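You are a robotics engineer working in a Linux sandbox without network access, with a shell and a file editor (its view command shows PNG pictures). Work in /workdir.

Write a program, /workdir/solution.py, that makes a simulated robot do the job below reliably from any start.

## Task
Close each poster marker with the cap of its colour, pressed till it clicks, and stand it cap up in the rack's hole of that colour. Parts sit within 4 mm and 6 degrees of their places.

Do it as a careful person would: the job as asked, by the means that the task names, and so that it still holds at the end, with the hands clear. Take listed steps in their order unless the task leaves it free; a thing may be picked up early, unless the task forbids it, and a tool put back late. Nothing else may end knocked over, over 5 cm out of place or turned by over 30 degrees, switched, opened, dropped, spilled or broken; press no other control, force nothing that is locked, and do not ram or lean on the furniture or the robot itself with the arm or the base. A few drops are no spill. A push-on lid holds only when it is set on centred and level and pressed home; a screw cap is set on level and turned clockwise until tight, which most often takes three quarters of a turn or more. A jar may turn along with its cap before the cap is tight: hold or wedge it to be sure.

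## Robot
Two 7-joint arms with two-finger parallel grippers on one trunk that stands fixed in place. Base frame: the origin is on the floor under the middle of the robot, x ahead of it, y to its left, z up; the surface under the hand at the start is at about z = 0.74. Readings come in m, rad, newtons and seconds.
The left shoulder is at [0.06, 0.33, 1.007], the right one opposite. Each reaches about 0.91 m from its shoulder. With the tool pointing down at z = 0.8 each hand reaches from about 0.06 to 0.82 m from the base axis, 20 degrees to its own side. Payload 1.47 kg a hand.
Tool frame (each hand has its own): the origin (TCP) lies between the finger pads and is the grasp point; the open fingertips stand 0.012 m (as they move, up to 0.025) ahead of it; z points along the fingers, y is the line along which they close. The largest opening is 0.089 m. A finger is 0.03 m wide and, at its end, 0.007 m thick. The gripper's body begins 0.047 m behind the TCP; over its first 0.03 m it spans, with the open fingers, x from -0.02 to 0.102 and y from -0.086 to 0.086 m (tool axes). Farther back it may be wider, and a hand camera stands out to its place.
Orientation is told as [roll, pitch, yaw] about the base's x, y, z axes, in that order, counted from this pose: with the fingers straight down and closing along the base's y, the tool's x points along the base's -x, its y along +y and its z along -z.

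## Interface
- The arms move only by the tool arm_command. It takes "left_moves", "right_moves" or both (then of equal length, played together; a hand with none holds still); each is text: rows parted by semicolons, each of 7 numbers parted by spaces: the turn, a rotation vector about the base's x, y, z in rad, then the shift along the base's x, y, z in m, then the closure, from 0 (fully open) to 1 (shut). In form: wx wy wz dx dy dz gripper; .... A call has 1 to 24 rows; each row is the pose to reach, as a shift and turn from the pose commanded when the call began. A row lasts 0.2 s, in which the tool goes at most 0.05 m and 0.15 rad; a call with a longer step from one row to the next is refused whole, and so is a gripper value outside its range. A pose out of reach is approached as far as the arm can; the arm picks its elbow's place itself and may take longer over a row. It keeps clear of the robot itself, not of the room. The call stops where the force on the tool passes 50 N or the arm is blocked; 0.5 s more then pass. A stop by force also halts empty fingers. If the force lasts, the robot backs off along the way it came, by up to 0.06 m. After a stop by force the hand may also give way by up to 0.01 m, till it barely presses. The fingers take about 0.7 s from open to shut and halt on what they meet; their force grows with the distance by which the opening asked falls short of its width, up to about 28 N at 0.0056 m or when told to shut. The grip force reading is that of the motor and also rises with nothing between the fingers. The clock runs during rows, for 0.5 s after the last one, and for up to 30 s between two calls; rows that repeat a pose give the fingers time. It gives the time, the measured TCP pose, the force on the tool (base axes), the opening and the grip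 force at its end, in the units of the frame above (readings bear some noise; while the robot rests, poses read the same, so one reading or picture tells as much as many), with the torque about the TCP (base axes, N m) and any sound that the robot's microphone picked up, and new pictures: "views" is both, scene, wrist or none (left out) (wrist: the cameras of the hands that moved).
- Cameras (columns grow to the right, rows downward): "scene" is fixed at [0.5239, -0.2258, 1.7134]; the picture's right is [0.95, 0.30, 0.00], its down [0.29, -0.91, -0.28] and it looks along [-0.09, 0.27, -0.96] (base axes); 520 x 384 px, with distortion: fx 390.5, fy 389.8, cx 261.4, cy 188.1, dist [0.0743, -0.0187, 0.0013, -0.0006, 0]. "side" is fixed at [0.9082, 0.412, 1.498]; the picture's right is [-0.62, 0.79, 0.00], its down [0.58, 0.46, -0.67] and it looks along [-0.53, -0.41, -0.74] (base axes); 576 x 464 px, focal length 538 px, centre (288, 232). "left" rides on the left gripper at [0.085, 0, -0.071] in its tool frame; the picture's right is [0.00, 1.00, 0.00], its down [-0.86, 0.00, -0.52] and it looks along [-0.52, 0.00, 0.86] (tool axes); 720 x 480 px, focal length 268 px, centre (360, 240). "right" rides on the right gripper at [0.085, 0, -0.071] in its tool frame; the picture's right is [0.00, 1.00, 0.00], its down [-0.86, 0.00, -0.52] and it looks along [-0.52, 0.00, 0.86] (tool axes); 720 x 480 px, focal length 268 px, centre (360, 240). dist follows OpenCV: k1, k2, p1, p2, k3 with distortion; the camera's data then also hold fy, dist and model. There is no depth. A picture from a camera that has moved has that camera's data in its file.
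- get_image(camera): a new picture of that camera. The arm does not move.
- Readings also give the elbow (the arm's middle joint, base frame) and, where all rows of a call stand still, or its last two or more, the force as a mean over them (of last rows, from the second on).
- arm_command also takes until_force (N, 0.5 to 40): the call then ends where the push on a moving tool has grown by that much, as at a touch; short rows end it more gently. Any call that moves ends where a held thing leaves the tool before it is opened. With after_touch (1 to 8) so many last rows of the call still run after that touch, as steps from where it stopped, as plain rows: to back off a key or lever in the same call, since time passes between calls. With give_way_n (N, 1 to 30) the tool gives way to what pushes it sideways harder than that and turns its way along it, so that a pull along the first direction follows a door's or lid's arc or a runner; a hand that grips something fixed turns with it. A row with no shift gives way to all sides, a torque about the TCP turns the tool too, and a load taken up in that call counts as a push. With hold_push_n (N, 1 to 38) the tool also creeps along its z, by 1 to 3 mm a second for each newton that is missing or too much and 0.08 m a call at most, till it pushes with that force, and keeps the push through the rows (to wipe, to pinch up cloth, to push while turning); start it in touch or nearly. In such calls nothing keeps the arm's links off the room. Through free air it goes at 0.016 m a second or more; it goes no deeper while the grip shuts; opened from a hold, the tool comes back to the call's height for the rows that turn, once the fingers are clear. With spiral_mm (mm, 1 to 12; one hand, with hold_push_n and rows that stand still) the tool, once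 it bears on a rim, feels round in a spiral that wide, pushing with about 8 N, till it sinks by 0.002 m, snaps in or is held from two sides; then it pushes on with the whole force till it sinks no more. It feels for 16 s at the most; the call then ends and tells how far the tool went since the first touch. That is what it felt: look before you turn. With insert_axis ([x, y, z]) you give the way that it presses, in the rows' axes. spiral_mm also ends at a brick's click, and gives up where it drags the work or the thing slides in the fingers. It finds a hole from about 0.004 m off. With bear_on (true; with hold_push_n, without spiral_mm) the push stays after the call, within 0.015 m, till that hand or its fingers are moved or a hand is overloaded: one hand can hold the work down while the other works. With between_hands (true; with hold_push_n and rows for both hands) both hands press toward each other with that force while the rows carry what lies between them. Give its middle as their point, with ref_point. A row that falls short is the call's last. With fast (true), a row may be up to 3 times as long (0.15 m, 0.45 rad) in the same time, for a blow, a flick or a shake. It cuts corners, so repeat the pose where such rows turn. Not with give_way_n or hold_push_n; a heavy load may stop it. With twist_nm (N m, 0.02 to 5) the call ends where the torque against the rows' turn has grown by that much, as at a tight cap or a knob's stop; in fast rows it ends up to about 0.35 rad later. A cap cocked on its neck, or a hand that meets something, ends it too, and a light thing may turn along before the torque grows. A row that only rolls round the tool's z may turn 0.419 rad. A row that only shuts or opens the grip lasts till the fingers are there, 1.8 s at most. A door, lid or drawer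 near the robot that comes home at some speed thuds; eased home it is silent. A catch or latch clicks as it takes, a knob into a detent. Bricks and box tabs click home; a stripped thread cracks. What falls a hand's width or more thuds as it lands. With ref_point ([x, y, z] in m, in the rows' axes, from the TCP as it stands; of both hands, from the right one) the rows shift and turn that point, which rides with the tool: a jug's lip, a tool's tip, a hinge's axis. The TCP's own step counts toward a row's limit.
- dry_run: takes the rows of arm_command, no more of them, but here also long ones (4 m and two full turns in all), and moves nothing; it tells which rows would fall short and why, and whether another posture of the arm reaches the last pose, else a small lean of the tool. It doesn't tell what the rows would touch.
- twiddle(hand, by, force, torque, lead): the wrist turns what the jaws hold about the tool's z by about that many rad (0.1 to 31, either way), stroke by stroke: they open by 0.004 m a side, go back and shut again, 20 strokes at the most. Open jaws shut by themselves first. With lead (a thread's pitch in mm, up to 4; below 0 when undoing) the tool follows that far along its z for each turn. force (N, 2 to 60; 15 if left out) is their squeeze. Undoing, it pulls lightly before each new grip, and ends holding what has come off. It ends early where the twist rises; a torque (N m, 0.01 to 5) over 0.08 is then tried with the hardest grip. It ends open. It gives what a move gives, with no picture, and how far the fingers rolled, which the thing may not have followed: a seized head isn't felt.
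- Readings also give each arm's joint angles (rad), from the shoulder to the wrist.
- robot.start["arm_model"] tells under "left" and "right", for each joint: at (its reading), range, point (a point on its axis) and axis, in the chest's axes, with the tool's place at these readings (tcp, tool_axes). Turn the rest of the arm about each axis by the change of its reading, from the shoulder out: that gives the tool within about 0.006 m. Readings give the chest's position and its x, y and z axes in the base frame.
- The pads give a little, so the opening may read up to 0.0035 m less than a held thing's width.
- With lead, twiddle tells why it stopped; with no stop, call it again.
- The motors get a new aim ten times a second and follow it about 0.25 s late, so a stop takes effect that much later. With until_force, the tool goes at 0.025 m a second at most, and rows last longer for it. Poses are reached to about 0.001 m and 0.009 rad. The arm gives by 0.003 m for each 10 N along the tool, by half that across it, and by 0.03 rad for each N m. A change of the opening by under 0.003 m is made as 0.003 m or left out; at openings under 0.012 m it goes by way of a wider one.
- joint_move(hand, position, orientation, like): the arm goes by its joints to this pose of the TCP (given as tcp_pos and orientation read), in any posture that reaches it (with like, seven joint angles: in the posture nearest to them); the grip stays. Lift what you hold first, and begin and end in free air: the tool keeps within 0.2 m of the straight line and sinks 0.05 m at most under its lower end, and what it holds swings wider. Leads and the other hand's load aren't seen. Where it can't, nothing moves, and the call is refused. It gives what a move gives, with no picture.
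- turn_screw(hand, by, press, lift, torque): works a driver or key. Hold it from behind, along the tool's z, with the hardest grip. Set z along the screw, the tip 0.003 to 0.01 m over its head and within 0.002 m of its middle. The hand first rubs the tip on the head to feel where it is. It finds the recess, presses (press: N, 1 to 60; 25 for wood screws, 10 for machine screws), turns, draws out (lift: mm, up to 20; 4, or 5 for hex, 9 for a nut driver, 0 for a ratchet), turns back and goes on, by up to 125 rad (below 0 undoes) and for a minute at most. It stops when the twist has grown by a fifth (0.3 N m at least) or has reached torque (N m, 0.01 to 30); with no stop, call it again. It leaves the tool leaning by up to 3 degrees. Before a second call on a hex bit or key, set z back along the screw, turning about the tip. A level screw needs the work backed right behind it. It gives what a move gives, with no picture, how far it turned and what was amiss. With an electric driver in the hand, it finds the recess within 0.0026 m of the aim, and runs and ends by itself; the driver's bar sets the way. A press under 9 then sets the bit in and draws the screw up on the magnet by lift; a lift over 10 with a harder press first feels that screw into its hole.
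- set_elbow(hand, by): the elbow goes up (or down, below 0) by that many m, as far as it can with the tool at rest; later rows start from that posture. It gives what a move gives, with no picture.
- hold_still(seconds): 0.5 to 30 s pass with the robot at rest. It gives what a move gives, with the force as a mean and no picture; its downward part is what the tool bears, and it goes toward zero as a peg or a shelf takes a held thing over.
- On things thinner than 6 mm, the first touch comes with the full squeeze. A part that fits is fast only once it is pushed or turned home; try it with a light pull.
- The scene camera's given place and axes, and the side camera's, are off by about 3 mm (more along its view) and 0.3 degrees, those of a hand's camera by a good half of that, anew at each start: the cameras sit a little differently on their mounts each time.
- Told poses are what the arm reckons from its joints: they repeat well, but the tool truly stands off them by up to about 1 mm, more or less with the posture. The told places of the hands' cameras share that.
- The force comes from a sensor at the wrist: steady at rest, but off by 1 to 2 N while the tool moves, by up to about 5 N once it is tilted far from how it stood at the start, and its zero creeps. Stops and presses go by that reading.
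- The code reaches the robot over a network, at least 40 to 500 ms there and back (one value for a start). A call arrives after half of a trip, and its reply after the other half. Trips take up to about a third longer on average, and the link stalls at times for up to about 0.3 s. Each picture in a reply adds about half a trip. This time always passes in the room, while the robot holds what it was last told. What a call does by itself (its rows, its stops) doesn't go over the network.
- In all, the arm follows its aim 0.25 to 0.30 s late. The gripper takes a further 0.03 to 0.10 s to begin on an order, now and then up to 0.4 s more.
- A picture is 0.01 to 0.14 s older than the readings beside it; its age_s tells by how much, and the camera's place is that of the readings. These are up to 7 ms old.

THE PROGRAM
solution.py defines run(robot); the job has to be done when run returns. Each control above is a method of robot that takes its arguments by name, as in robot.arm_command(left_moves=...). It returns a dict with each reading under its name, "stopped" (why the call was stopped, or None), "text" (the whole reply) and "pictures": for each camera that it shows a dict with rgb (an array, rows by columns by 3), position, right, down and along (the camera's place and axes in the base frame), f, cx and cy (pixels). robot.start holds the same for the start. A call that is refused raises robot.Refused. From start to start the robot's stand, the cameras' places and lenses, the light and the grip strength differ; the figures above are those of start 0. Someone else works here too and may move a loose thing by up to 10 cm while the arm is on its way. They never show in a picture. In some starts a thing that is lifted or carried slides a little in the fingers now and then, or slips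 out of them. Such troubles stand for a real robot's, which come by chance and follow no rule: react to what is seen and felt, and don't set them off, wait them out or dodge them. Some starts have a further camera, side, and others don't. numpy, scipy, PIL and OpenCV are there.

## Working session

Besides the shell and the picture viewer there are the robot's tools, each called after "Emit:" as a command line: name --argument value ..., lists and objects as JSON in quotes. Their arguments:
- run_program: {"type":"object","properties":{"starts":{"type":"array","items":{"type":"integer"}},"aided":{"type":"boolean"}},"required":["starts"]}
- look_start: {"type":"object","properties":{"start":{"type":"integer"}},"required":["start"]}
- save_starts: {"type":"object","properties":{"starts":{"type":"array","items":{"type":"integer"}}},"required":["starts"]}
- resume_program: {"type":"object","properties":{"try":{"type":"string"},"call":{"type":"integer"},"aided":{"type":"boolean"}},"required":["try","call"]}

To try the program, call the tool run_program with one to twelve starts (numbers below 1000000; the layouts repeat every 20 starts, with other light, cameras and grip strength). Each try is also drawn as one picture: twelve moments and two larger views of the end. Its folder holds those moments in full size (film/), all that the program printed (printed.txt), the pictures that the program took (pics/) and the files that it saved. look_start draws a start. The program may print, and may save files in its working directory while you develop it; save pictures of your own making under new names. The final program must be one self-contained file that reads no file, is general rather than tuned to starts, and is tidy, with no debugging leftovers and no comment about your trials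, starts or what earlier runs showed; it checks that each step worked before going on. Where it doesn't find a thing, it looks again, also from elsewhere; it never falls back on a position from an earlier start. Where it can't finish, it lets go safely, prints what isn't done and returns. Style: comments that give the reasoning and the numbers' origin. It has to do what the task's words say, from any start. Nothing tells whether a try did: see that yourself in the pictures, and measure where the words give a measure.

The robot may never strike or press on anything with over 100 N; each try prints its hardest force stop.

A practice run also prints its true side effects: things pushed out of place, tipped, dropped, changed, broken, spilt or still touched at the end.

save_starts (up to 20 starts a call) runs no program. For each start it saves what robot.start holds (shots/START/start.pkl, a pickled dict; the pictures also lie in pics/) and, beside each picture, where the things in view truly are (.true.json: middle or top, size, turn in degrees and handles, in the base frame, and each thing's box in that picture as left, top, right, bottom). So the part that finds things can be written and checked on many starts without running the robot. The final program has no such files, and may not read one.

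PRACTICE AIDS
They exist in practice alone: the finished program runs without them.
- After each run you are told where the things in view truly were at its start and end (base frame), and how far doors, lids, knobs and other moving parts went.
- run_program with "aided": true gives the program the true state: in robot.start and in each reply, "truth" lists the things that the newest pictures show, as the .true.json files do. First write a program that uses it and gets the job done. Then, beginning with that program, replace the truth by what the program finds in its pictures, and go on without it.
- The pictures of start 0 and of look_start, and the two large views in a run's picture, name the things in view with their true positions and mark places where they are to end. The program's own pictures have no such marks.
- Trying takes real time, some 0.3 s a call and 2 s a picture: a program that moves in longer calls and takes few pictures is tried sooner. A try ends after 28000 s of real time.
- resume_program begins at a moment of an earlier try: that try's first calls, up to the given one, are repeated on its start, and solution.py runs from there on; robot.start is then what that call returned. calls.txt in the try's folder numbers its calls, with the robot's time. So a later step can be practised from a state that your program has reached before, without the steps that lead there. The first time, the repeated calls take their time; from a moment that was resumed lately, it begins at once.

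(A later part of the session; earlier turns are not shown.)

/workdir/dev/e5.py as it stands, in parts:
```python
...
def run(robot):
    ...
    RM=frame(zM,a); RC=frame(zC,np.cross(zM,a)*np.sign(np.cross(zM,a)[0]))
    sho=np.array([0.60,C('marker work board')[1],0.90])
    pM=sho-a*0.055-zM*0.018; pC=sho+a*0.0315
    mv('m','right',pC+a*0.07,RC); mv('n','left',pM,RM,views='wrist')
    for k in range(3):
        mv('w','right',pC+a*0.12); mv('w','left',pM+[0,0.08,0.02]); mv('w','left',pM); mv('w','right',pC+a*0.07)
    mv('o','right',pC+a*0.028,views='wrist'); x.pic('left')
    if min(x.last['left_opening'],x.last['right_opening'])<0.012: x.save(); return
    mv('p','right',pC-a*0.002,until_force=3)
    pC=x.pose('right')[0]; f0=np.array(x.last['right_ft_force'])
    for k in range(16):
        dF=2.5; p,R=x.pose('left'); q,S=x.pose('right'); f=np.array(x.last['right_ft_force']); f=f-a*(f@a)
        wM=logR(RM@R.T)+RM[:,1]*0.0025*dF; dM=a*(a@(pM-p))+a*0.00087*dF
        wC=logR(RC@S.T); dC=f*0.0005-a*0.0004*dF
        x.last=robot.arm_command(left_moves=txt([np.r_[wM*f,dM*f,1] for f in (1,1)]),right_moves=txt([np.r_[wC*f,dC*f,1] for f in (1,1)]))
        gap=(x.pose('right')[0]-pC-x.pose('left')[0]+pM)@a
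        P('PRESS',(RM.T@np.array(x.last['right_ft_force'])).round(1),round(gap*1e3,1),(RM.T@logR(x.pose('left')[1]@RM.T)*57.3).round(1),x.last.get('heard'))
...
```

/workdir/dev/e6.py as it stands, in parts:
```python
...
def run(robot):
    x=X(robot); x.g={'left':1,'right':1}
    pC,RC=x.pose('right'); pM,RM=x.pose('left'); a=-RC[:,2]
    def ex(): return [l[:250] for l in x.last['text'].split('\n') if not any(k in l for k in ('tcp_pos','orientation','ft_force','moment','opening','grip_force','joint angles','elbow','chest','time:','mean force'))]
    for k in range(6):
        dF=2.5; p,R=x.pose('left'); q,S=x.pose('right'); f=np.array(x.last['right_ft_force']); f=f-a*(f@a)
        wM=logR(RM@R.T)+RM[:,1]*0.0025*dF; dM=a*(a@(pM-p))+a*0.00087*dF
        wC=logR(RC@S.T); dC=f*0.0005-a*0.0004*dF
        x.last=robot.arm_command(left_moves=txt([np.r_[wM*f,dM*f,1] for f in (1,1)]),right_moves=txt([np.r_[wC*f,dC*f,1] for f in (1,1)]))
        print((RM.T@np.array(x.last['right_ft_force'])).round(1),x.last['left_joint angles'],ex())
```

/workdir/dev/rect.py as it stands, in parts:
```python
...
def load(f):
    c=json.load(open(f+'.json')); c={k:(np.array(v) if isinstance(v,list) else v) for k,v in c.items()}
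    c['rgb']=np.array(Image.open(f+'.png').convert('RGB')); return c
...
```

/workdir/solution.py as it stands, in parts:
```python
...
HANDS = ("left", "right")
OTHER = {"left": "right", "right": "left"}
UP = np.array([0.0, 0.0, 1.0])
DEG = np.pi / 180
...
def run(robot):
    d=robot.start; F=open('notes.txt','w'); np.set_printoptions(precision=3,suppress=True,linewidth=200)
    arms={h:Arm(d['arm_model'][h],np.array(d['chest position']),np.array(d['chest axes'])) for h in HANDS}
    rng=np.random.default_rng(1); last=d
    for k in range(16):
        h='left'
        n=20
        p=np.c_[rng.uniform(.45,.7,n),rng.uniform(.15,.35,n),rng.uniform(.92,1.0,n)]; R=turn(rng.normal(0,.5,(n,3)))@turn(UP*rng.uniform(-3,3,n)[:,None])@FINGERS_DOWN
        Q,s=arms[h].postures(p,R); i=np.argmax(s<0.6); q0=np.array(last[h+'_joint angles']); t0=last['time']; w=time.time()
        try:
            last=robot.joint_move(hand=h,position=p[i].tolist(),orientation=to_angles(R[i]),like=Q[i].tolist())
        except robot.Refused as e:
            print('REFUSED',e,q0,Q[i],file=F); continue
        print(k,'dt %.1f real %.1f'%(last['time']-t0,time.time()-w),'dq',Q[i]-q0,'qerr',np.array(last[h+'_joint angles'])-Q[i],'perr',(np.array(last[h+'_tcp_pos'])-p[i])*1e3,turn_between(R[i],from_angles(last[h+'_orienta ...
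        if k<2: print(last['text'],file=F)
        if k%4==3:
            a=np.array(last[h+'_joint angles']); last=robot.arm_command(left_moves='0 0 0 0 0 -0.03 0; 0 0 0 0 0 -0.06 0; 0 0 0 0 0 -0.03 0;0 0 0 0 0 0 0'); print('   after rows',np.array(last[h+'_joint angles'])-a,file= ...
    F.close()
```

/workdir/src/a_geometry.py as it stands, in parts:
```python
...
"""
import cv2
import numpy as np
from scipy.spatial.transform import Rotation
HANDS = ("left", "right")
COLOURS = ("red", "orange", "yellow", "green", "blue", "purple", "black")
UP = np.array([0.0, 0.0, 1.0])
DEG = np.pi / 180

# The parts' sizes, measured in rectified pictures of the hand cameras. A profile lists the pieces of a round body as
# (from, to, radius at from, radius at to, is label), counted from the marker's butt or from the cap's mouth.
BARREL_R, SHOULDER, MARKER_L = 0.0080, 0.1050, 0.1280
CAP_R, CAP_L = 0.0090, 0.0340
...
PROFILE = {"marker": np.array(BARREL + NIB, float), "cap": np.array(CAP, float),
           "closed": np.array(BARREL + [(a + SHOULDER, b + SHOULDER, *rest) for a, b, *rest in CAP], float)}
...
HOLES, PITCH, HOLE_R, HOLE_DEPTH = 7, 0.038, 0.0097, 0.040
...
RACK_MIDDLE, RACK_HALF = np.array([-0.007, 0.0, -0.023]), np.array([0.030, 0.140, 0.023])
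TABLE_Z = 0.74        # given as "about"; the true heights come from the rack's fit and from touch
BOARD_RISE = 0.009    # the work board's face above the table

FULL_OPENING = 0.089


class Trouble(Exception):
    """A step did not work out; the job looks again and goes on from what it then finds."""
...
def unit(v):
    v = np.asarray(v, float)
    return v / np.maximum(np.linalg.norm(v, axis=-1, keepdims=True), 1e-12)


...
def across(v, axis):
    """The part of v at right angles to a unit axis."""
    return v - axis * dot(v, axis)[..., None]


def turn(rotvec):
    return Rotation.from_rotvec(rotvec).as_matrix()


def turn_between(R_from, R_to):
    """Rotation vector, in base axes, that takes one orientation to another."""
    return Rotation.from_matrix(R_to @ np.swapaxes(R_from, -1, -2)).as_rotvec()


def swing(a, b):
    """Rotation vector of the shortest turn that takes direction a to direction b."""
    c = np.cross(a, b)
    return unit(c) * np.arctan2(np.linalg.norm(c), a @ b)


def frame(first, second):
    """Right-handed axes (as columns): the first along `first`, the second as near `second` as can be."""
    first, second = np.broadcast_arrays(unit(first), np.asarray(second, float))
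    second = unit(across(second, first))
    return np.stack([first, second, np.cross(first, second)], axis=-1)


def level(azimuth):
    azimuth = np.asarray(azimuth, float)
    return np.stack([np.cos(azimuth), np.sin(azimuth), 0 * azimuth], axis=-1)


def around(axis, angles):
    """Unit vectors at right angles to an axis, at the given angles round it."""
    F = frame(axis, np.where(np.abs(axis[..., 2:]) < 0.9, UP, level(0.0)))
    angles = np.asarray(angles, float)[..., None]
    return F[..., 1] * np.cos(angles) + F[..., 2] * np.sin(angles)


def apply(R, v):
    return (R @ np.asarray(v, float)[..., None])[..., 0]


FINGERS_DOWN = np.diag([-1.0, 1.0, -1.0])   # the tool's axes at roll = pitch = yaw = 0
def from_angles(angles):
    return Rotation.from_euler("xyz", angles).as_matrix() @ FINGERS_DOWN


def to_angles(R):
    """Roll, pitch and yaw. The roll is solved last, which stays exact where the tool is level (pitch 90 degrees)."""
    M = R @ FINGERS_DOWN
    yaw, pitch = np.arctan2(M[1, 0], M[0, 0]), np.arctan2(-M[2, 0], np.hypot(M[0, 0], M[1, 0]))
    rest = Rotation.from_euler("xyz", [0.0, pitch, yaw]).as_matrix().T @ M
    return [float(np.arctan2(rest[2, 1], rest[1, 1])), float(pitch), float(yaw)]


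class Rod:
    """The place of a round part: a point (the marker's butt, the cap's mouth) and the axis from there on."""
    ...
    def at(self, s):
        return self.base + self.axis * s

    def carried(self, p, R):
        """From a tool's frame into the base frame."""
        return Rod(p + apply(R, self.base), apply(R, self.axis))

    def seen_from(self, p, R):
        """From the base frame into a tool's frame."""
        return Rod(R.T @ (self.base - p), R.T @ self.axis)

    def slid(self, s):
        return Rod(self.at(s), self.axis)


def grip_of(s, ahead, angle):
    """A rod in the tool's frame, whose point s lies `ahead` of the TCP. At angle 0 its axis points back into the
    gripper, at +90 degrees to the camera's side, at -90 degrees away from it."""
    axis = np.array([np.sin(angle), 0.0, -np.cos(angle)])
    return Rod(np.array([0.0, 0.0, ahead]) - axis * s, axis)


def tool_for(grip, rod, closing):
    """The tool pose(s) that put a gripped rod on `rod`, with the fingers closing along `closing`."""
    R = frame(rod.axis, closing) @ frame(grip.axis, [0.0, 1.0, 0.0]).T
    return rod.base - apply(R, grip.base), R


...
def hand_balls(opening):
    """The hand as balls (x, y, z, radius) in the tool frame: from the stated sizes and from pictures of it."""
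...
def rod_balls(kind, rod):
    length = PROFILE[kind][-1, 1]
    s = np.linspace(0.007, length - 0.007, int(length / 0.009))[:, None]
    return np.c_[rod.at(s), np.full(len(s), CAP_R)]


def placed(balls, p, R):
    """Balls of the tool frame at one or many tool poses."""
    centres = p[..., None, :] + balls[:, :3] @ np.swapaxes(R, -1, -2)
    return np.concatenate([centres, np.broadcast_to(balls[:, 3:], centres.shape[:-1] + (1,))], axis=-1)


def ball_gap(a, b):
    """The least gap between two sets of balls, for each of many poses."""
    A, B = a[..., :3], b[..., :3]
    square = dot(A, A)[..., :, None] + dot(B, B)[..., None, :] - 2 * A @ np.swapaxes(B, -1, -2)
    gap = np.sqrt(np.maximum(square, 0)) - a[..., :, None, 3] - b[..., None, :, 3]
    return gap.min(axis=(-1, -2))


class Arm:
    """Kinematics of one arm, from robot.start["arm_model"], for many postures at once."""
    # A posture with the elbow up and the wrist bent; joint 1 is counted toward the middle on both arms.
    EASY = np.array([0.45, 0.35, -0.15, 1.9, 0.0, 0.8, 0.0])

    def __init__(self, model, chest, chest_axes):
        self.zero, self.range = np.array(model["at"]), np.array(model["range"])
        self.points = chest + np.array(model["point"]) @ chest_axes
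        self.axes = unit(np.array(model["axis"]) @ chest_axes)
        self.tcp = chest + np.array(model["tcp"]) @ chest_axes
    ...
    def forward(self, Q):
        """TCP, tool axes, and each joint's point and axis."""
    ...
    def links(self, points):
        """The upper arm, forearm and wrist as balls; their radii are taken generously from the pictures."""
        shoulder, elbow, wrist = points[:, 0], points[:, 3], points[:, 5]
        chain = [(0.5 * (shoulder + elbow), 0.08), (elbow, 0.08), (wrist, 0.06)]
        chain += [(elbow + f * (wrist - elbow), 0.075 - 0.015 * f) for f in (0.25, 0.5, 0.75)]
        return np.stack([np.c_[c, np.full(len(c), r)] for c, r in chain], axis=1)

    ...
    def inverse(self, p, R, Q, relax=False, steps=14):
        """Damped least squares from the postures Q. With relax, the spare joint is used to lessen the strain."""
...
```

```bash
cd /workdir
cat > src/b_motion.py <<'E'


# ------------------------------------------------------------------------------------------- what is known of the bench

class Part:
    """A marker, a cap or a closed marker. Its rod is None while it is in a hand or its place is unknown."""

    def __init__(self, colour, kind):
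        self.colour, self.kind = colour, kind
        self.length = PROFILE[kind][-1, 1]
        self.radius = BARREL_R if kind == "marker" else CAP_R
        self.rod, self.racked = None, False

    def __str__(self):
        return f"{self.colour} {'closed marker' if self.kind == 'closed' else self.kind}"


class Bench:
    def __init__(self):
        self.parts = {(colour, kind): Part(colour, kind) for colour in COLOURS for kind in ("marker", "cap")}
        self.rack = None                      # (origin, axes)
        self.order = None                     # the holes' colours, along the rack's y
        self.floor = TABLE_Z + BOARD_RISE     # height of the board's face
        self.middle = None                    # a point of the board in front of the rack, where the hands meet

    def mouth(self, colour):
        return self.rack[0] + self.rack[1][:, 1] * PITCH * (self.order.index(colour) - HOLES // 2)

    def gap(self, balls, but=None, floor=None):
        """The least gap from a set of balls to the board, the rack and the parts, for each of many poses."""
        centres, radii = balls[..., :3], balls[..., 3]
        gap = (centres[..., 2] - radii).min(axis=-1) - (self.floor if floor is None else floor)
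        if self.rack:
            outside = np.abs((centres - self.rack[0]) @ self.rack[1] - RACK_MIDDLE) - RACK_HALF
            gap = np.minimum(gap, (np.linalg.norm(np.maximum(outside, 0), axis=-1) - radii).min(axis=-1))
        things = [rod_balls(part.kind, part.rod) for part in self.parts.values() if part.rod and part is not but]
        return np.minimum(gap, ball_gap(balls, np.vstack(things))) if things else gap


# -------------------------------------------------------------------------------------------------------------- moving

class Hand:
    """One arm and its gripper: the newest readings, and the part it holds with that part's rod in the tool frame."""

    def __init__(self, name, start):
        self.name, self.side, self.other = name, 1 if name == "left" else -1, None
        self.arm = Arm(start["arm_model"][name], np.array(start["chest position"]), np.array(start["chest axes"]))
        self.load = self.grip = None
        self.read(start)
        self.closure = float(np.clip(1 - self.opening / FULL_OPENING, 0, 1))

    def read(self, reply):
        self.p, self.R = np.array(reply[f"{self.name}_tcp_pos"]), from_angles(reply[f"{self.name}_orientation"])
        self.q, self.force = np.array(reply[f"{self.name}_joint angles"]), np.array(reply[f"{self.name}_ft_force"])
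        self.opening = reply[f"{self.name}_opening"]

    @property
    def rod(self):
        return self.grip.carried(self.p, self.R)

    def shape(self, opening=None, loaded=True):
        """The hand and its load as balls. They swell by 5 % of their distance behind the TCP, since a small error in
        the tool's direction or in this model counts for more back there."""
        balls = hand_balls(self.opening if opening is None else opening)
        balls[:, 3] += 0.05 * np.maximum(-balls[:, 2] - 0.01, 0)
        return np.vstack([balls, rod_balls(self.load.kind, self.grip)]) if self.load and loaded else balls

    def whole(self, Q, shape):
        """Hand and arm as balls in the base frame, at each of the postures Q."""
        p, R, points, _ = self.arm.forward(np.atleast_2d(Q))
        return np.concatenate([placed(shape, p, R), self.arm.links(points)], axis=1)

    def effort(self, Q):
        """A small cost for the way to postures Q; the last joint, which only rolls the hand, counts less."""
        return 0.12 * np.linalg.norm((Q - self.q) * [1, 1, 1, 1, 0.7, 0.7, 0.4], axis=-1)


class Body:
    """Moves the arms without touching what the bench is known to hold."""
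    MARGIN = 0.015   # on free paths: joint_move ends up to 0.08 rad off the posture asked, and so strays on the way

    def __init__(self, robot, bench):
        self.robot, self.bench = robot, bench
        self.hands = left, right = [Hand(name, robot.start) for name in HANDS]
        left.other, right.other = right, left
        self.random = np.random.default_rng(0)
        self.clicked = False

    def call(self, control, **arguments):
        """Every move goes through here, so that no click and no lost part is missed."""
        try:
            reply = getattr(self.robot, control)(**arguments)
        except self.robot.Refused as refusal:
            raise Trouble(f"a move was refused: {refusal}")
        self.clicked |= any(word in str(reply.get("heard")) for word in ("snap", "click"))
        for hand in self.hands:
            hand.read(reply)
        lost = [hand for hand in self.hands if hand.load and hand.opening < 0.003]
        if lost:
            names = " and the ".join(str(hand.load) for hand in lost)
            for hand in lost:
                hand.load = hand.grip = None
            raise Trouble(f"the {names} slipped out of the fingers")
        return reply

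    def play(self, rows, **options):
        texts = {f"{hand.name}_moves": "; ".join(" ".join(f"{v:.5f}" for v in (*row, hand.closure)) for row in steps)
                 for hand, steps in rows.items()}
        return self.call("arm_command", **texts, **options)

    def glide(self, hand, p, R=None, touch=None):
        """A straight move at 0.1 m/s at most. With touch (N) it ends where that force is met, and tells if it was."""
        change = np.r_[turn_between(hand.R, hand.R if R is None else R), p - hand.p]
        count = int(np.clip(np.ceil(max(np.linalg.norm(change[:3]) / 0.1, np.linalg.norm(change[3:]) / 0.02)), 1, 23))
        rows = change * np.minimum(np.arange(1, count + 2) / count, 1)[:, None]
        stopped = self.play({hand: rows}, **({"until_force": touch} if touch else {}))["stopped"]
        if stopped and touch:
            return True
        if stopped or np.linalg.norm(hand.p - p) > 0.006:
            raise Trouble(f"the {hand.name} arm fell short: {stopped or 'out of reach'}")
        return False

    def back_off(self, hand, distance):
        self.glide(hand, hand.p - hand.R[:, 2] * distance)

    def open(self, hand, opening):
        hand.load = hand.grip = None
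        if abs(hand.opening - opening) > 0.002 or hand.closure == 1:
            hand.closure = 1 - opening / FULL_OPENING
            self.play({hand: np.zeros((1, 6))})

    def shut(self, hand):
        hand.closure = 1.0
        self.play({hand: np.zeros((2, 6))})

    def room(self, hand, Q):
        """The least gap to the bench and to the other arm at each of the postures Q."""
        balls = hand.whole(Q, hand.shape())
        return np.minimum(self.bench.gap(balls), ball_gap(balls, hand.other.whole(hand.other.q, hand.other.shape())))

    def route(self, hand, goal, detours):
        """Postures that lead to `goal` on straight lines in joint space: directly, or else by way of one of so many
        random postures, the shortest first. Near its two ends a path may be as tight as those ends are."""
        ends = np.array([hand.q, goal])
        end_room, end_places = self.room(hand, ends), hand.arm.forward(ends)[0]
        if end_room[1] < 0:
            return None
        vias = ends[0] + self.random.uniform(-0.1, 1.1, (detours, 1)) * (goal - ends[0])
        vias += self.random.normal(0, 1, (detours, 7)) * self.random.uniform(0.05, 0.45, (detours, 1))
        vias = np.clip(vias, hand.arm.range[:, 0] + 0.15, hand.arm.range[:, 1] - 0.15)
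        length = np.linalg.norm(vias[:, None] - ends, axis=2).sum(axis=1) + hand.arm.strain(vias)
        for path in [ends] + [np.array([ends[0], via, goal]) for via in vias[np.argsort(length)]]:
            Q = np.vstack([np.linspace(a, b, 4 + int(np.abs(b - a).max() / 0.08)) for a, b in zip(path, path[1:])])
            from_ends = np.linalg.norm(hand.arm.forward(Q)[0][:, None] - end_places, axis=2)
            needed = np.minimum(self.MARGIN, (end_room + 0.1 * from_ends).min(axis=1) - 0.002)
            if np.all(self.room(hand, Q[::4]) > needed[::4]) and np.all(self.room(hand, Q) > needed):
                return path
        return None

    def travel(self, hand, goal, shoo=True):
        """Go to a posture through free air; the other arm makes way if it has to."""
        path = self.route(hand, goal, 40)
        for far in (False, True) if shoo else ():
            if path is None:
                self.stand_by(hand.other, far)
                path = self.route(hand, goal, 40)
        if path is None:
            path = self.route(hand, goal, 400)
        if path is None:
            raise Trouble(f"no free way for the {hand.name} arm")
        for a, b in zip(path, path[1:]):
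            # Long swings are split, so that the arm keeps to the path that was checked.
            Q = np.linspace(a, b, 2 + int(np.abs(b - a)[:6].max() / 1.2))[1:]
            for q, p, R in zip(Q, *hand.arm.forward(Q)[:2]):
                reply = self.call("joint_move", hand=hand.name, position=p.tolist(), orientation=to_angles(R),
                                  like=q.tolist())
                if reply["stopped"]:
                    raise Trouble(f"the {hand.name} arm was stopped: {reply['stopped']}")

    def stand_by(self, hand, far=False):
        """Wait on the arm's own side, fingers down: over the board, or far off and high."""
        place = np.array([0.42, 0.36 * hand.side, 1.05])
        if not far and self.bench.middle is not None:
            place = self.bench.middle + [-0.03, 0.24 * hand.side, 0.22]
        R = turn(UP * np.arange(0, 360, 30)[:, None] * DEG) @ FINGERS_DOWN
        cost, Q = self.rate(hand, [(np.tile(place, (len(R), 1)), R)], hand.shape())
        cost[self.room(hand, Q) < 0] = np.inf
        if np.isfinite(cost.min()):
            self.travel(hand, Q[cost.argmin()], shoo=False)

    def rate(self, hand, stations, shape, but=None, floor=None):
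        """The cost of each of many ways to do a step, and the posture to begin it in. A way is a row of tool poses
        (stations) that are joined by straight moves: the pose of the work comes first, the one to begin at last."""
        gap = np.min([self.bench.gap(placed(shape, p, R), but, floor) for p, R in stations], axis=0)
        cost, postures = np.full(len(gap), np.inf), np.tile(hand.q, (len(gap), 1))
        # Fingers that point upward or back at the robot only lead to contorted postures.
        pointing = stations[0][1][:, :, 2]
        free = np.flatnonzero((gap > 0) & (pointing[:, 2] < 0.2) & (pointing[:, 0] > -0.75))
        if len(free):
            Q, strain = hand.arm.postures(stations[0][0][free], stations[0][1][free])
            for p, R in stations[1:]:
                Q, solved = hand.arm.inverse(p[free], R[free], Q, steps=6)
                strain = np.where(solved, np.maximum(strain, hand.arm.strain(Q)), np.inf)
            strain[self.bench.gap(hand.arm.links(hand.arm.forward(Q)[2])) < 0.01] = np.inf
            cost[free] = strain + hand.effort(Q) + 100 * np.maximum(0.006 - gap[free], 0)
            postures[free] = Q
        return cost, postures
E
python - <<'E'
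import re
s=open('/workdir/src/a_geometry.py').read()
s=s.replace('OTHER = {"left": "right", "right": "left"}\n','COLOURS = ("red", "orange", "yellow", "green", "blue", "purple", "black")\n')
open('/workdir/src/a_geometry.py','w').write(s)
E
cat > dev/t_stand.py <<'E'
import pickle,time
exec(open('src/a_geometry.py').read()+open('src/b_motion.py').read())
np.set_printoptions(precision=2,suppress=True,linewidth=200)
class R_: start=pickle.load(open('shots/0/start.pkl','rb'))
b=Bench(); body=Body(R_,b); b.order=['black','purple','blue','green','yellow','orange','red']
for bx,by in [(.59,0),(.69,-.1),(.69,.1),(.64,.05)]:
    b.rack=(np.array([bx+.096,by,.795]),np.eye(3)); print(bx,by)
    for c in b.order:
        s=''
        for h in body.hands:
            best=[]
            for ang in (35,45,55,65):
                g=grip_of(.124,.015,-ang*DEG); az=np.arange(-70,71,10)*DEG
                st=[]
                for dz,back in ((-.04,0),(.01,0),(.025,.05)):
                    st.append(tool_for(g,Rod(b.mouth(c)+UP*dz-level(az)*back,UP),level(az+np.pi/2)))
                cost,Q=body.rate(h,st,h.shape(.026)); cost-=h.effort(Q); i=cost.argmin(); best.append('%d:%.2f@%d'%(ang,cost[i],az[i]/DEG))
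                if ang==55: q=Q[i]
            s+=' %s %s %s'%(h.name[0],' '.join(best),q)
        print('%7s'%c,s)
E
python dev/t_stand.py
```

```text
0.59 0
  black  l 35:0.02@-50 45:0.05@0 55:0.07@20 65:0.08@29 [ 0.96  0.77 -0.09  1.23 -1.02  1.05 -1.38] r 35:0.02@-59 45:0.03@-59 55:0.04@-59 65:0.05@-59 [ 0.8   0.8  -0.12  1.16 -0.86  1.48 -1.17]
 purple  l 35:0.02@-50 45:0.05@29 55:0.06@29 65:0.08@29 [ 0.96  0.83 -0.1   1.14 -0.96  1.2  -1.34] r 35:0.02@-59 45:0.03@-59 55:0.04@-59 65:0.06@-59 [ 0.84  0.94 -0.13  0.92 -0.82  1.57 -1.22]
   blue  l 35:0.02@-10 45:0.04@40 55:0.06@40 65:0.07@40 [ 0.94  0.9  -0.11  1.   -0.9   1.36 -1.31] r 35:0.02@-50 45:0.04@-50 55:0.05@-50 65:0.06@-50 [ 0.88  0.84 -0.11  1.1  -0.88  1.42 -1.23]
  green  l 35:0.02@0 45:0.04@40 55:0.06@40 65:0.08@40 [ 0.9   0.76 -0.1   1.24 -0.95  1.28 -1.25] r 35:0.02@0 45:0.04@-40 55:0.06@-40 65:0.08@-40 [ 0.9   0.76 -0.1   1.24 -0.95  1.28 -1.25]
 yellow  l 35:0.02@50 45:0.04@50 55:0.05@50 65:0.07@50 [ 0.88  0.84 -0.11  1.1  -0.88  1.42 -1.23] r 35:0.02@10 45:0.04@-40 55:0.06@-40 65:0.07@-40 [ 0.94  0.9  -0.11  1.   -0.9   1.36 -1.31]
 orange  l 35:0.02@59 45:0.03@59 55:0.04@59 65:0.06@59 [ 0.84  0.94 -0.13  0.92 -0.82  1.57 -1.22] r 35:0.02@50 45:0.05@-29 55:0.06@-29 65:0.08@-29 [ 0.96  0.83 -0.1   1.14 -0.96  1.21 -1.34]
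    red  l 35:0.02@59 45:0.03@59 55:0.04@59 65:0.05@59 [ 0.8   0.8  -0.12  1.16 -0.86  1.48 -1.17] r 35:0.02@50 45:0.05@0 55:0.07@-20 65:0.08@-29 [ 0.96  0.77 -0.09  1.23 -1.02  1.05 -1.38]
0.69 -0.1
  black  l 35:inf@-70 45:inf@-70 55:inf@-70 65:0.58@-50 [0.47 1.47 0.42 0.11 0.33 0.9  2.16] r 35:0.01@-50 45:0.02@-59 55:0.03@-59 65:0.05@-59 [ 0.59  0.92 -0.16  0.99 -0.87  1.33 -1.34]
 purple  l 35:inf@-70 45:1.18@-40 55:0.10@-50 65:0.11@-10 [ 0.65  0.86 -0.09  1.19  1.1   0.3   1.95] r 35:0.01@-10 45:0.02@-50 55:0.04@-50 65:0.06@-50 [ 0.62  0.79 -0.15  1.2  -0.94  1.16 -1.34]
   blue  l 35:inf@-70 45:0.04@-20 55:0.06@-10 65:0.09@0 [ 0.71  0.8  -0.12  1.27 -1.04  0.36 -1.79] r 35:0.01@-10 45:0.02@-50 55:0.04@-50 65:0.05@-50 [ 0.67  0.89 -0.15  1.04 -0.9   1.24 -1.37]
  green  l 35:0.26@-50 45:0.03@-10 55:0.05@0 65:0.08@10 [ 0.75  0.77 -0.14  1.3  -1.07  0.52 -1.65] r 35:0.01@0 45:0.03@-40 55:0.04@-40 65:0.06@-50 [ 0.69  0.79 -0.14  1.21 -0.97  1.08 -1.38]
 yellow  l 35:0.01@-50 45:0.03@10 55:0.05@10 65:0.07@20 [ 0.76  0.77 -0.13  1.28 -1.06  0.68 -1.55] r 35:0.01@0 45:0.03@-29 55:0.04@-40 65:0.06@-40 [ 0.73  0.9  -0.14  1.03 -0.92  1.16 -1.42]
 orange  l 35:0.01@-40 45:0.03@10 55:0.05@20 65:0.08@29 [ 0.76  0.79 -0.13  1.22 -1.02  0.85 -1.49] r 35:0.01@0 45:0.03@-29 55:0.05@-29 65:0.07@-29 [ 0.75  0.82 -0.13  1.17 -0.98  0.99 -1.44]
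    red  l 35:0.01@0 45:0.03@29 55:0.05@29 65:0.07@29 [ 0.76  0.85 -0.13  1.12 -0.97  1.02 -1.45] r 35:0.01@40 45:0.03@0 55:0.05@-20 65:0.07@-29 [ 0.75  0.77 -0.13  1.27 -1.04  0.83 -1.48]
0.69 0.1
  black  l 35:0.01@-40 45:0.03@0 55:0.05@20 65:0.07@29 [ 0.75  0.77 -0.13  1.27 -1.04  0.83 -1.48] r 35:0.01@0 45:0.03@-29 55:0.05@-29 65:0.07@-29 [ 0.76  0.85 -0.13  1.12 -0.97  1.02 -1.45]
 purple  l 35:0.01@0 45:0.03@29 55:0.05@29 65:0.07@29 [ 0.75  0.82 -0.13  1.17 -0.98  0.99 -1.44] r 35:0.01@0 45:0.03@-10 55:0.05@-20 65:0.08@-29 [ 0.76  0.79 -0.13  1.22 -1.02  0.85 -1.49]
   blue  l 35:0.01@0 45:0.03@29 55:0.04@40 65:0.06@40 [ 0.73  0.9  -0.14  1.02 -0.92  1.16 -1.42] r 35:0.01@50 45:0.03@-10 55:0.05@-10 65:0.07@-20 [ 0.76  0.77 -0.13  1.28 -1.06  0.68 -1.55]
  green  l 35:0.01@0 45:0.03@40 55:0.04@40 65:0.06@50 [ 0.69  0.79 -0.14  1.21 -0.97  1.08 -1.38] r 35:0.26@50 45:0.03@10 55:0.05@0 65:0.08@-10 [ 0.75  0.77 -0.14  1.3  -1.07  0.52 -1.65]
 yellow  l 35:0.01@10 45:0.02@50 55:0.04@50 65:0.05@50 [ 0.67  0.89 -0.15  1.03 -0.9   1.24 -1.37] r 35:inf@-70 45:0.04@20 55:0.06@10 65:0.09@0 [ 0.71  0.8  -0.12  1.27 -1.04  0.36 -1.79]
 orange  l 35:0.01@10 45:0.02@50 55:0.04@50 65:0.06@50 [ 0.62  0.79 -0.15  1.2  -0.94  1.16 -1.34] r 35:inf@-70 45:1.18@40 55:0.10@50 65:0.11@10 [ 0.65  0.86 -0.09  1.19  1.1   0.3   1.95]
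    red  l 35:0.01@50 45:0.02@59 55:0.03@59 65:0.05@59 [ 0.59  0.92 -0.16  0.99 -0.87  1.33 -1.34] r 35:inf@-70 45:inf@-70 55:inf@-70 65:0.58@50 [ 0.9   1.51 -0.59  0.01 -0.08  1.94 -1.33]
0.64 0.05
  black  l 35:0.01@-10 45:0.04@0 55:0.05@29 65:0.07@29 [ 0.9   0.95 -0.13  0.95 -0.92  1.18 -1.45] r 35:0.02@0 45:0.03@-50 55:0.04@-50 65:0.06@-50 [ 0.8   0.93 -0.13  0.96 -0.87  1.38 -1.32]
 purple  l 35:0.01@-10 45:0.04@29 55:0.06@29 65:0.08@29 [ 0.85  0.8  -0.11  1.19 -0.98  1.09 -1.38] r 35:0.02@0 45:0.03@-40 55:0.05@-40 65:0.07@-40 [ 0.82  0.83 -0.12  1.13 -0.94  1.22 -1.33]
   blue  l 35:0.02@0 45:0.03@40 55:0.05@40 65:0.07@40 [ 0.84  0.88 -0.12  1.05 -0.92  1.25 -1.35] r 35:0.01@10 45:0.04@-29 55:0.05@-40 65:0.07@-40 [ 0.86  0.98 -0.13  0.88 -0.88  1.32 -1.4 ]
  green  l 35:0.01@0 45:0.03@40 55:0.05@50 65:0.06@50 [ 0.81  0.99 -0.14  0.85 -0.86  1.42 -1.35] r 35:0.01@10 45:0.04@0 55:0.05@-29 65:0.07@-29 [ 0.88  0.89 -0.12  1.05 -0.95  1.15 -1.42]
 yellow  l 35:0.02@50 45:0.03@50 55:0.04@50 65:0.06@50 [ 0.77  0.84 -0.13  1.1  -0.9   1.32 -1.29] r 35:0.01@10 45:0.04@0 55:0.06@-20 65:0.08@-20 [ 0.88  0.83 -0.11  1.16 -1.    0.98 -1.45]
 orange  l 35:0.02@10 45:0.02@59 55:0.04@59 65:0.05@59 [ 0.73  0.97 -0.15  0.89 -0.83  1.49 -1.29] r 35:0.01@50 45:0.03@10 55:0.06@-10 65:0.09@-10 [ 0.88  0.8  -0.12  1.22 -1.04  0.82 -1.51]
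    red  l 35:0.01@59 45:0.02@59 55:0.04@59 65:0.05@59 [ 0.69  0.83 -0.14  1.11 -0.87  1.39 -1.25] r 35:0.07@50 45:0.04@59 55:0.06@0 65:0.08@-10 [ 0.87  0.79 -0.12  1.25 -1.06  0.65 -1.6 ]
```

```bash
cd /workdir; cat > src/d_job.py <<'E'


# ------------------------------------------------------------------------------------------------------------- the job

def lying_grip(s, degrees):
    """A grip on a lying rod: the fingers' lowest corner comes 6.5 mm under its axis, just short of the board."""
    angle = degrees * DEG
    return grip_of(s, 0.025 - (0.0065 - 0.015 * abs(np.cos(angle))) / abs(np.sin(angle)), angle)


def cap_grip(degrees):
    """A grip on a cap from its closed end. Some 10 mm at the mouth stay free, for the cameras to see."""
    return grip_of(0.010 + 0.005 * abs(np.sin(degrees * DEG)), 0.025, degrees * DEG)


# Grips, each with a cost that says how much less it is liked. A marker is held near its middle, with the camera on
# the nib's side. Grips of negative angle let the tool lean back over the rack, which lengthens the arm's reach.
BARREL_GRIPS = [(lying_grip(s, angle), 15 * abs(s - 0.055) + 0.015 * abs(angle - 90))
                for s in (0.045, 0.055, 0.070) for angle in (60, 75, 90, 105, 120)]
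CAP_GRIPS = ([(cap_grip(angle), 0.003 * abs(angle)) for angle in (45, 30, 15, 0, -15, -25, -35)]
             + [(lying_grip(0.023, angle), 0.01 * (90 + angle)) for angle in (-90, -75, -60)])
CLOSED_GRIPS = BARREL_GRIPS + [(lying_grip(s, angle), 0.3) for s in (0.030, 0.050) for angle in (-60, -90, -120)]
STANDING_GRIPS = [(cap_grip(angle).slid(-SHOULDER), 0.003 * abs(angle)) for angle in (-20, -35, -50, -62)]
TURNING_GRIPS = [(grip_of(0.018, 0.020, -120 * DEG), 0.0)]      # takes a cap that stands mouth up, to lay it down
FINGERTIPS = [(grip_of(SHOULDER + CAP_L, 0.025, 0.0), 0.0)]     # the shut fingers' ends on top of the cap

TOUCH = 4.0           # N; the force reading is off by 1 to 2 N while the tool moves
PASSING = 0.034       # opening in a hand-over: 8 mm of play on each side of the cap
RELEASE = 0.027       # opening in the rack, where the next cap stands 29 mm from the fingers' middle

Plan = namedtuple("Plan", "cost posture p R grip opening")


class Job:
    def __init__(self, robot):
        self.bench = Bench()
        self.body = Body(robot, self.bench)
        self.eyes = Eyes(self.body, self.bench)
        self.hands, self.parts = self.body.hands, self.bench.parts
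        self.failures = dict.fromkeys(COLOURS, 0)

    def cheapest(self, cost):
        """The index of the least cost. After failures chance has a say, so that the same way isn't tried for ever."""
        doubt = 0.08 * max(self.failures[self.colour] - 1, 0)
        return int(np.argmin(cost + self.body.random.uniform(0, doubt, len(cost))))

    def holders(self, part):
        """The hands that hold a part, the one nearer to the butt first."""
        return sorted((hand for hand in self.hands if hand.load is part), key=self.held_at)

    @staticmethod
    def held_at(hand):
        """How far from the butt the hand holds its part."""
        return (np.array([0.0, 0.0, 0.018]) - hand.grip.base) @ hand.grip.axis

    # ---- picking up and laying down

    def plan_pick(self, hand, part, grips):
        closings = around(part.rod.axis, np.arange(0, 360, 15) * DEG)
        closings = closings[np.abs(closings[:, 2]) < 0.1]     # level, or one finger would meet the board first
        p, R = (np.concatenate(x) for x in zip(*(tool_for(grip, part.rod, closings) for grip, _ in grips)))
        which = np.repeat(np.arange(len(grips)), len(closings))
        stations = [(p, R), (p + 0.06 * UP, R), (p - 0.03 * R[:, :, 2], R), (p - 0.07 * R[:, :, 2], R)]
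        floor = min(self.bench.floor, part.rod.at(part.length / 2)[2] - part.radius) - 0.004
        plans = []
        for opening, dislike in ((0.042, 0.0), (0.027, 0.3)):
            cost, Q = self.body.rate(hand, stations, hand.shape(opening, loaded=False), part, floor)
            cost += dislike + np.array([penalty for _, penalty in grips])[which]
            i = self.cheapest(cost)
            plans.append(Plan(cost[i], Q[i], p[i], R[i], grips[which[i]][0], opening))
        return min(plans, key=lambda plan: plan.cost)

    def pick(self, hand, part, grips):
        """Hover over the part, look at it, and take it. If it is not where it was, the hand follows it."""
        body, looked = self.body, False
        for _ in range(5):
            if part.rod is None:
                raise Trouble(f"the {part} is no longer where it was")
            plan = self.plan_pick(hand, part, grips)
            if not np.isfinite(plan.cost):
                raise Trouble(f"the {hand.name} hand can't get at the {part}")
            body.open(hand, plan.opening)
            hover = plan.p - 0.07 * plan.R[:, 2]
            if looked and np.linalg.norm(hover - hand.p) < 0.025 and np.linalg.norm(turn_between(hand.R, plan.R)) < 0.4:
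                break
            body.travel(hand, plan.posture)
            self.eyes.update([self.eyes.look(hand)], part)
            looked = True
        else:
            raise Trouble(f"the place of the {part} doesn't settle")

        # A lying part is held low, so there the fingers feel for the board; beside a standing one they touch nothing.
        inward, lying = plan.R[:, 2], abs(part.rod.axis[2]) < 0.5
        body.glide(hand, plan.p - 0.035 * inward, plan.R)
        touched = body.glide(hand, plan.p + (0.006 if lying else 0.0) * inward, touch=TOUCH)
        short = (plan.p - hand.p) @ inward
        if touched:
            body.back_off(hand, 0.003)
        if short < 0.005:
            body.shut(hand)
        rod, part.rod = part.rod, None
        if short >= 0.005 or abs(hand.opening - 2 * part.radius) > 0.0045:
            felt = "met something" if short >= 0.005 else f"shut to {hand.opening * 1000:.0f} mm"
            body.open(hand, plan.opening)
            body.back_off(hand, 0.07)
            part.rod = rod
            self.eyes.update([self.eyes.look(hand)], part)
            raise Trouble(f"the fingers {felt} at the {part}")
        hand.load, hand.grip = part, plan.grip
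        body.glide(hand, hand.p + 0.06 * UP)

    def lay_down(self, hand):
        """Lay the held part on a free spot of the board that both hands can reach."""
        body, part, random, count = self.body, hand.load, self.body.random, 600
        spots = self.bench.middle + np.c_[random.uniform(-0.09, 0.03, count), random.uniform(-0.25, 0.25, count),
                                          np.zeros(count)]
        # Where the grip doesn't allow the part to lie flat, its lower end is set on the board.
        slope = random.choice([0, 0, 0, 20, 40, 60], count) * DEG
        heading = random.uniform(0, 2 * np.pi, count)
        axis = level(heading) * np.cos(slope)[:, None] + UP * np.sin(slope)[:, None]
        rods = Rod(spots + UP * (part.radius + 0.006) - level(heading) * part.length / 2, axis)
        p, R = tool_for(hand.grip, rods, level(heading + random.choice([-0.5, 0.5], count) * np.pi))
        stations = [(p, R), (p - 0.06 * R[:, :, 2], R), (p + 0.06 * UP, R)]
        cost, Q = body.rate(hand, stations, hand.shape(PASSING), floor=self.bench.floor - 0.002)
        around_it = self.bench.gap(placed(rod_balls(part.kind, hand.grip), p, R), floor=0)
        cost += 3 * slope + 30 * np.maximum(0.03 - around_it, 0) + 3 * np.abs(spots[:, 1] - self.bench.middle[1])
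        i = self.cheapest(cost)
        if not np.isfinite(cost[i]):
            raise Trouble(f"no free spot for the {part}")
        body.travel(hand, Q[i])
        body.glide(hand, p[i] + 0.015 * UP, R[i])
        if body.glide(hand, p[i] - 0.012 * UP, touch=TOUCH):
            body.glide(hand, hand.p + 0.002 * UP)
        rod = hand.rod
        body.open(hand, PASSING)
        body.back_off(hand, 0.06)
        part.rod = rod
        self.eyes.update([self.eyes.look(hand)], part)

    def fetch(self, marker, cap):
        """Get the marker into one hand and the cap into the other; returns the two hands in that order."""
        def cap_grips(hand):
            # A grip on the cap from which the marker can later be stood saves a hand-over.
            return [(grip, penalty + min(self.plan_stand(hand, grip.slid(-SHOULDER)).cost, 0.4))
                    for grip, penalty in CAP_GRIPS]

        def cost(hand, part, grips):
            if hand.load or self.holders(part):
                return 0.0 if hand.load is part else np.inf
            return self.plan_pick(hand, part, grips).cost

        for _ in range(3):
            self.eyes.find([marker, cap])
            steps = [[(hand, marker, BARREL_GRIPS), (hand.other, cap, cap_grips(hand.other))] for hand in self.hands]
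            costs = np.array([[cost(*step) for step in pair] for pair in steps])
            best = costs.sum(axis=1).argmin()
            if np.isfinite(costs[best].sum()):
                # The hand that is nearer to the middle goes first, which clears the way for the other.
                for hand, part, grips in sorted(steps[best], key=lambda step: abs(step[0].p[1] - self.bench.middle[1])):
                    if not hand.load:
                        self.eyes.find([part])
                        self.pick(hand, part, grips)
                return steps[best][0][0], steps[best][1][0]
            # Both parts lie where only one hand reaches, or the cap stands mouth up: lay a part down anew.
            if not any(hand.load for hand in self.hands):
                part = cap if np.isinf(costs[:, 1]).sum() >= np.isinf(costs[:, 0]).sum() else marker
                grips = CAP_GRIPS + TURNING_GRIPS if part is cap else CLOSED_GRIPS
                self.pick(min(self.hands, key=lambda hand: self.plan_pick(hand, part, grips).cost), part, grips)
            self.lay_down(next(hand for hand in self.hands if hand.load))
        raise Trouble(f"the {marker} and its cap can't be taken one in each hand")

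    # ---- the two hands together

    def bring_together(self, holder, second, grips, end_on):
        """Carry the holder's marker to where the second hand can reach it with one of these grips, and set that hand
        ready: beyond the nib and with the nib pointing up (end_on), or else drawn back along its own fingers."""
        body, random, count, rolls = self.body, self.body.random, 60, 12
        places = self.bench.middle + random.uniform([-0.05, -0.07, 0.12], [0.02, 0.07, 0.19], (count, 3))
        slope = random.uniform(35 if end_on else 0, 80, count)[:, None] * DEG    # a loose cap stays on at 35 degrees
        axis = level(random.normal(90 * second.side, 45, count) * DEG) * np.cos(slope) + UP * np.sin(slope)
        base, closing = places - SHOULDER * axis, around(axis, random.uniform(0, 2 * np.pi, count))
        if holder.rod.axis[2] > 0.5 and holder.rod.at(SHOULDER)[2] > self.bench.floor + 0.1:
            base[0], axis[0], closing[0] = holder.rod.base, holder.rod.axis, holder.R[:, 1]     # staying where it is
        rods = Rod(np.repeat(base, rolls, axis=0), np.repeat(axis, rolls, axis=0))
        spin = rods.axis * np.tile(np.arange(rolls) * 2 * np.pi / rolls, count)[:, None]
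        closing = apply(turn(spin), np.repeat(closing, rolls, axis=0))

        def rate(hand, grip, start):
            p, R = tool_for(grip, rods, closing)
            drawn_back = p - 0.06 * R[:, :, 2]
            stations = [(p, R), (drawn_back, R), (drawn_back if start is None else p + start * rods.axis, R)]
            shape = hand.shape(PASSING, loaded=False)
            if hand is holder:
                shape = np.vstack([shape, rod_balls("closed", grip)])
            cost, Q = body.rate(hand, stations, shape)
            sight = unit(across(p + apply(R, CAMERA) - rods.base, rods.axis))
            return cost, Q, sight, lambda i: np.vstack([placed(shape, p[i], R[i]) for p, R in stations[:kept(hand)]]
                                                       + [hand.whole(Q[i], shape)[0]])

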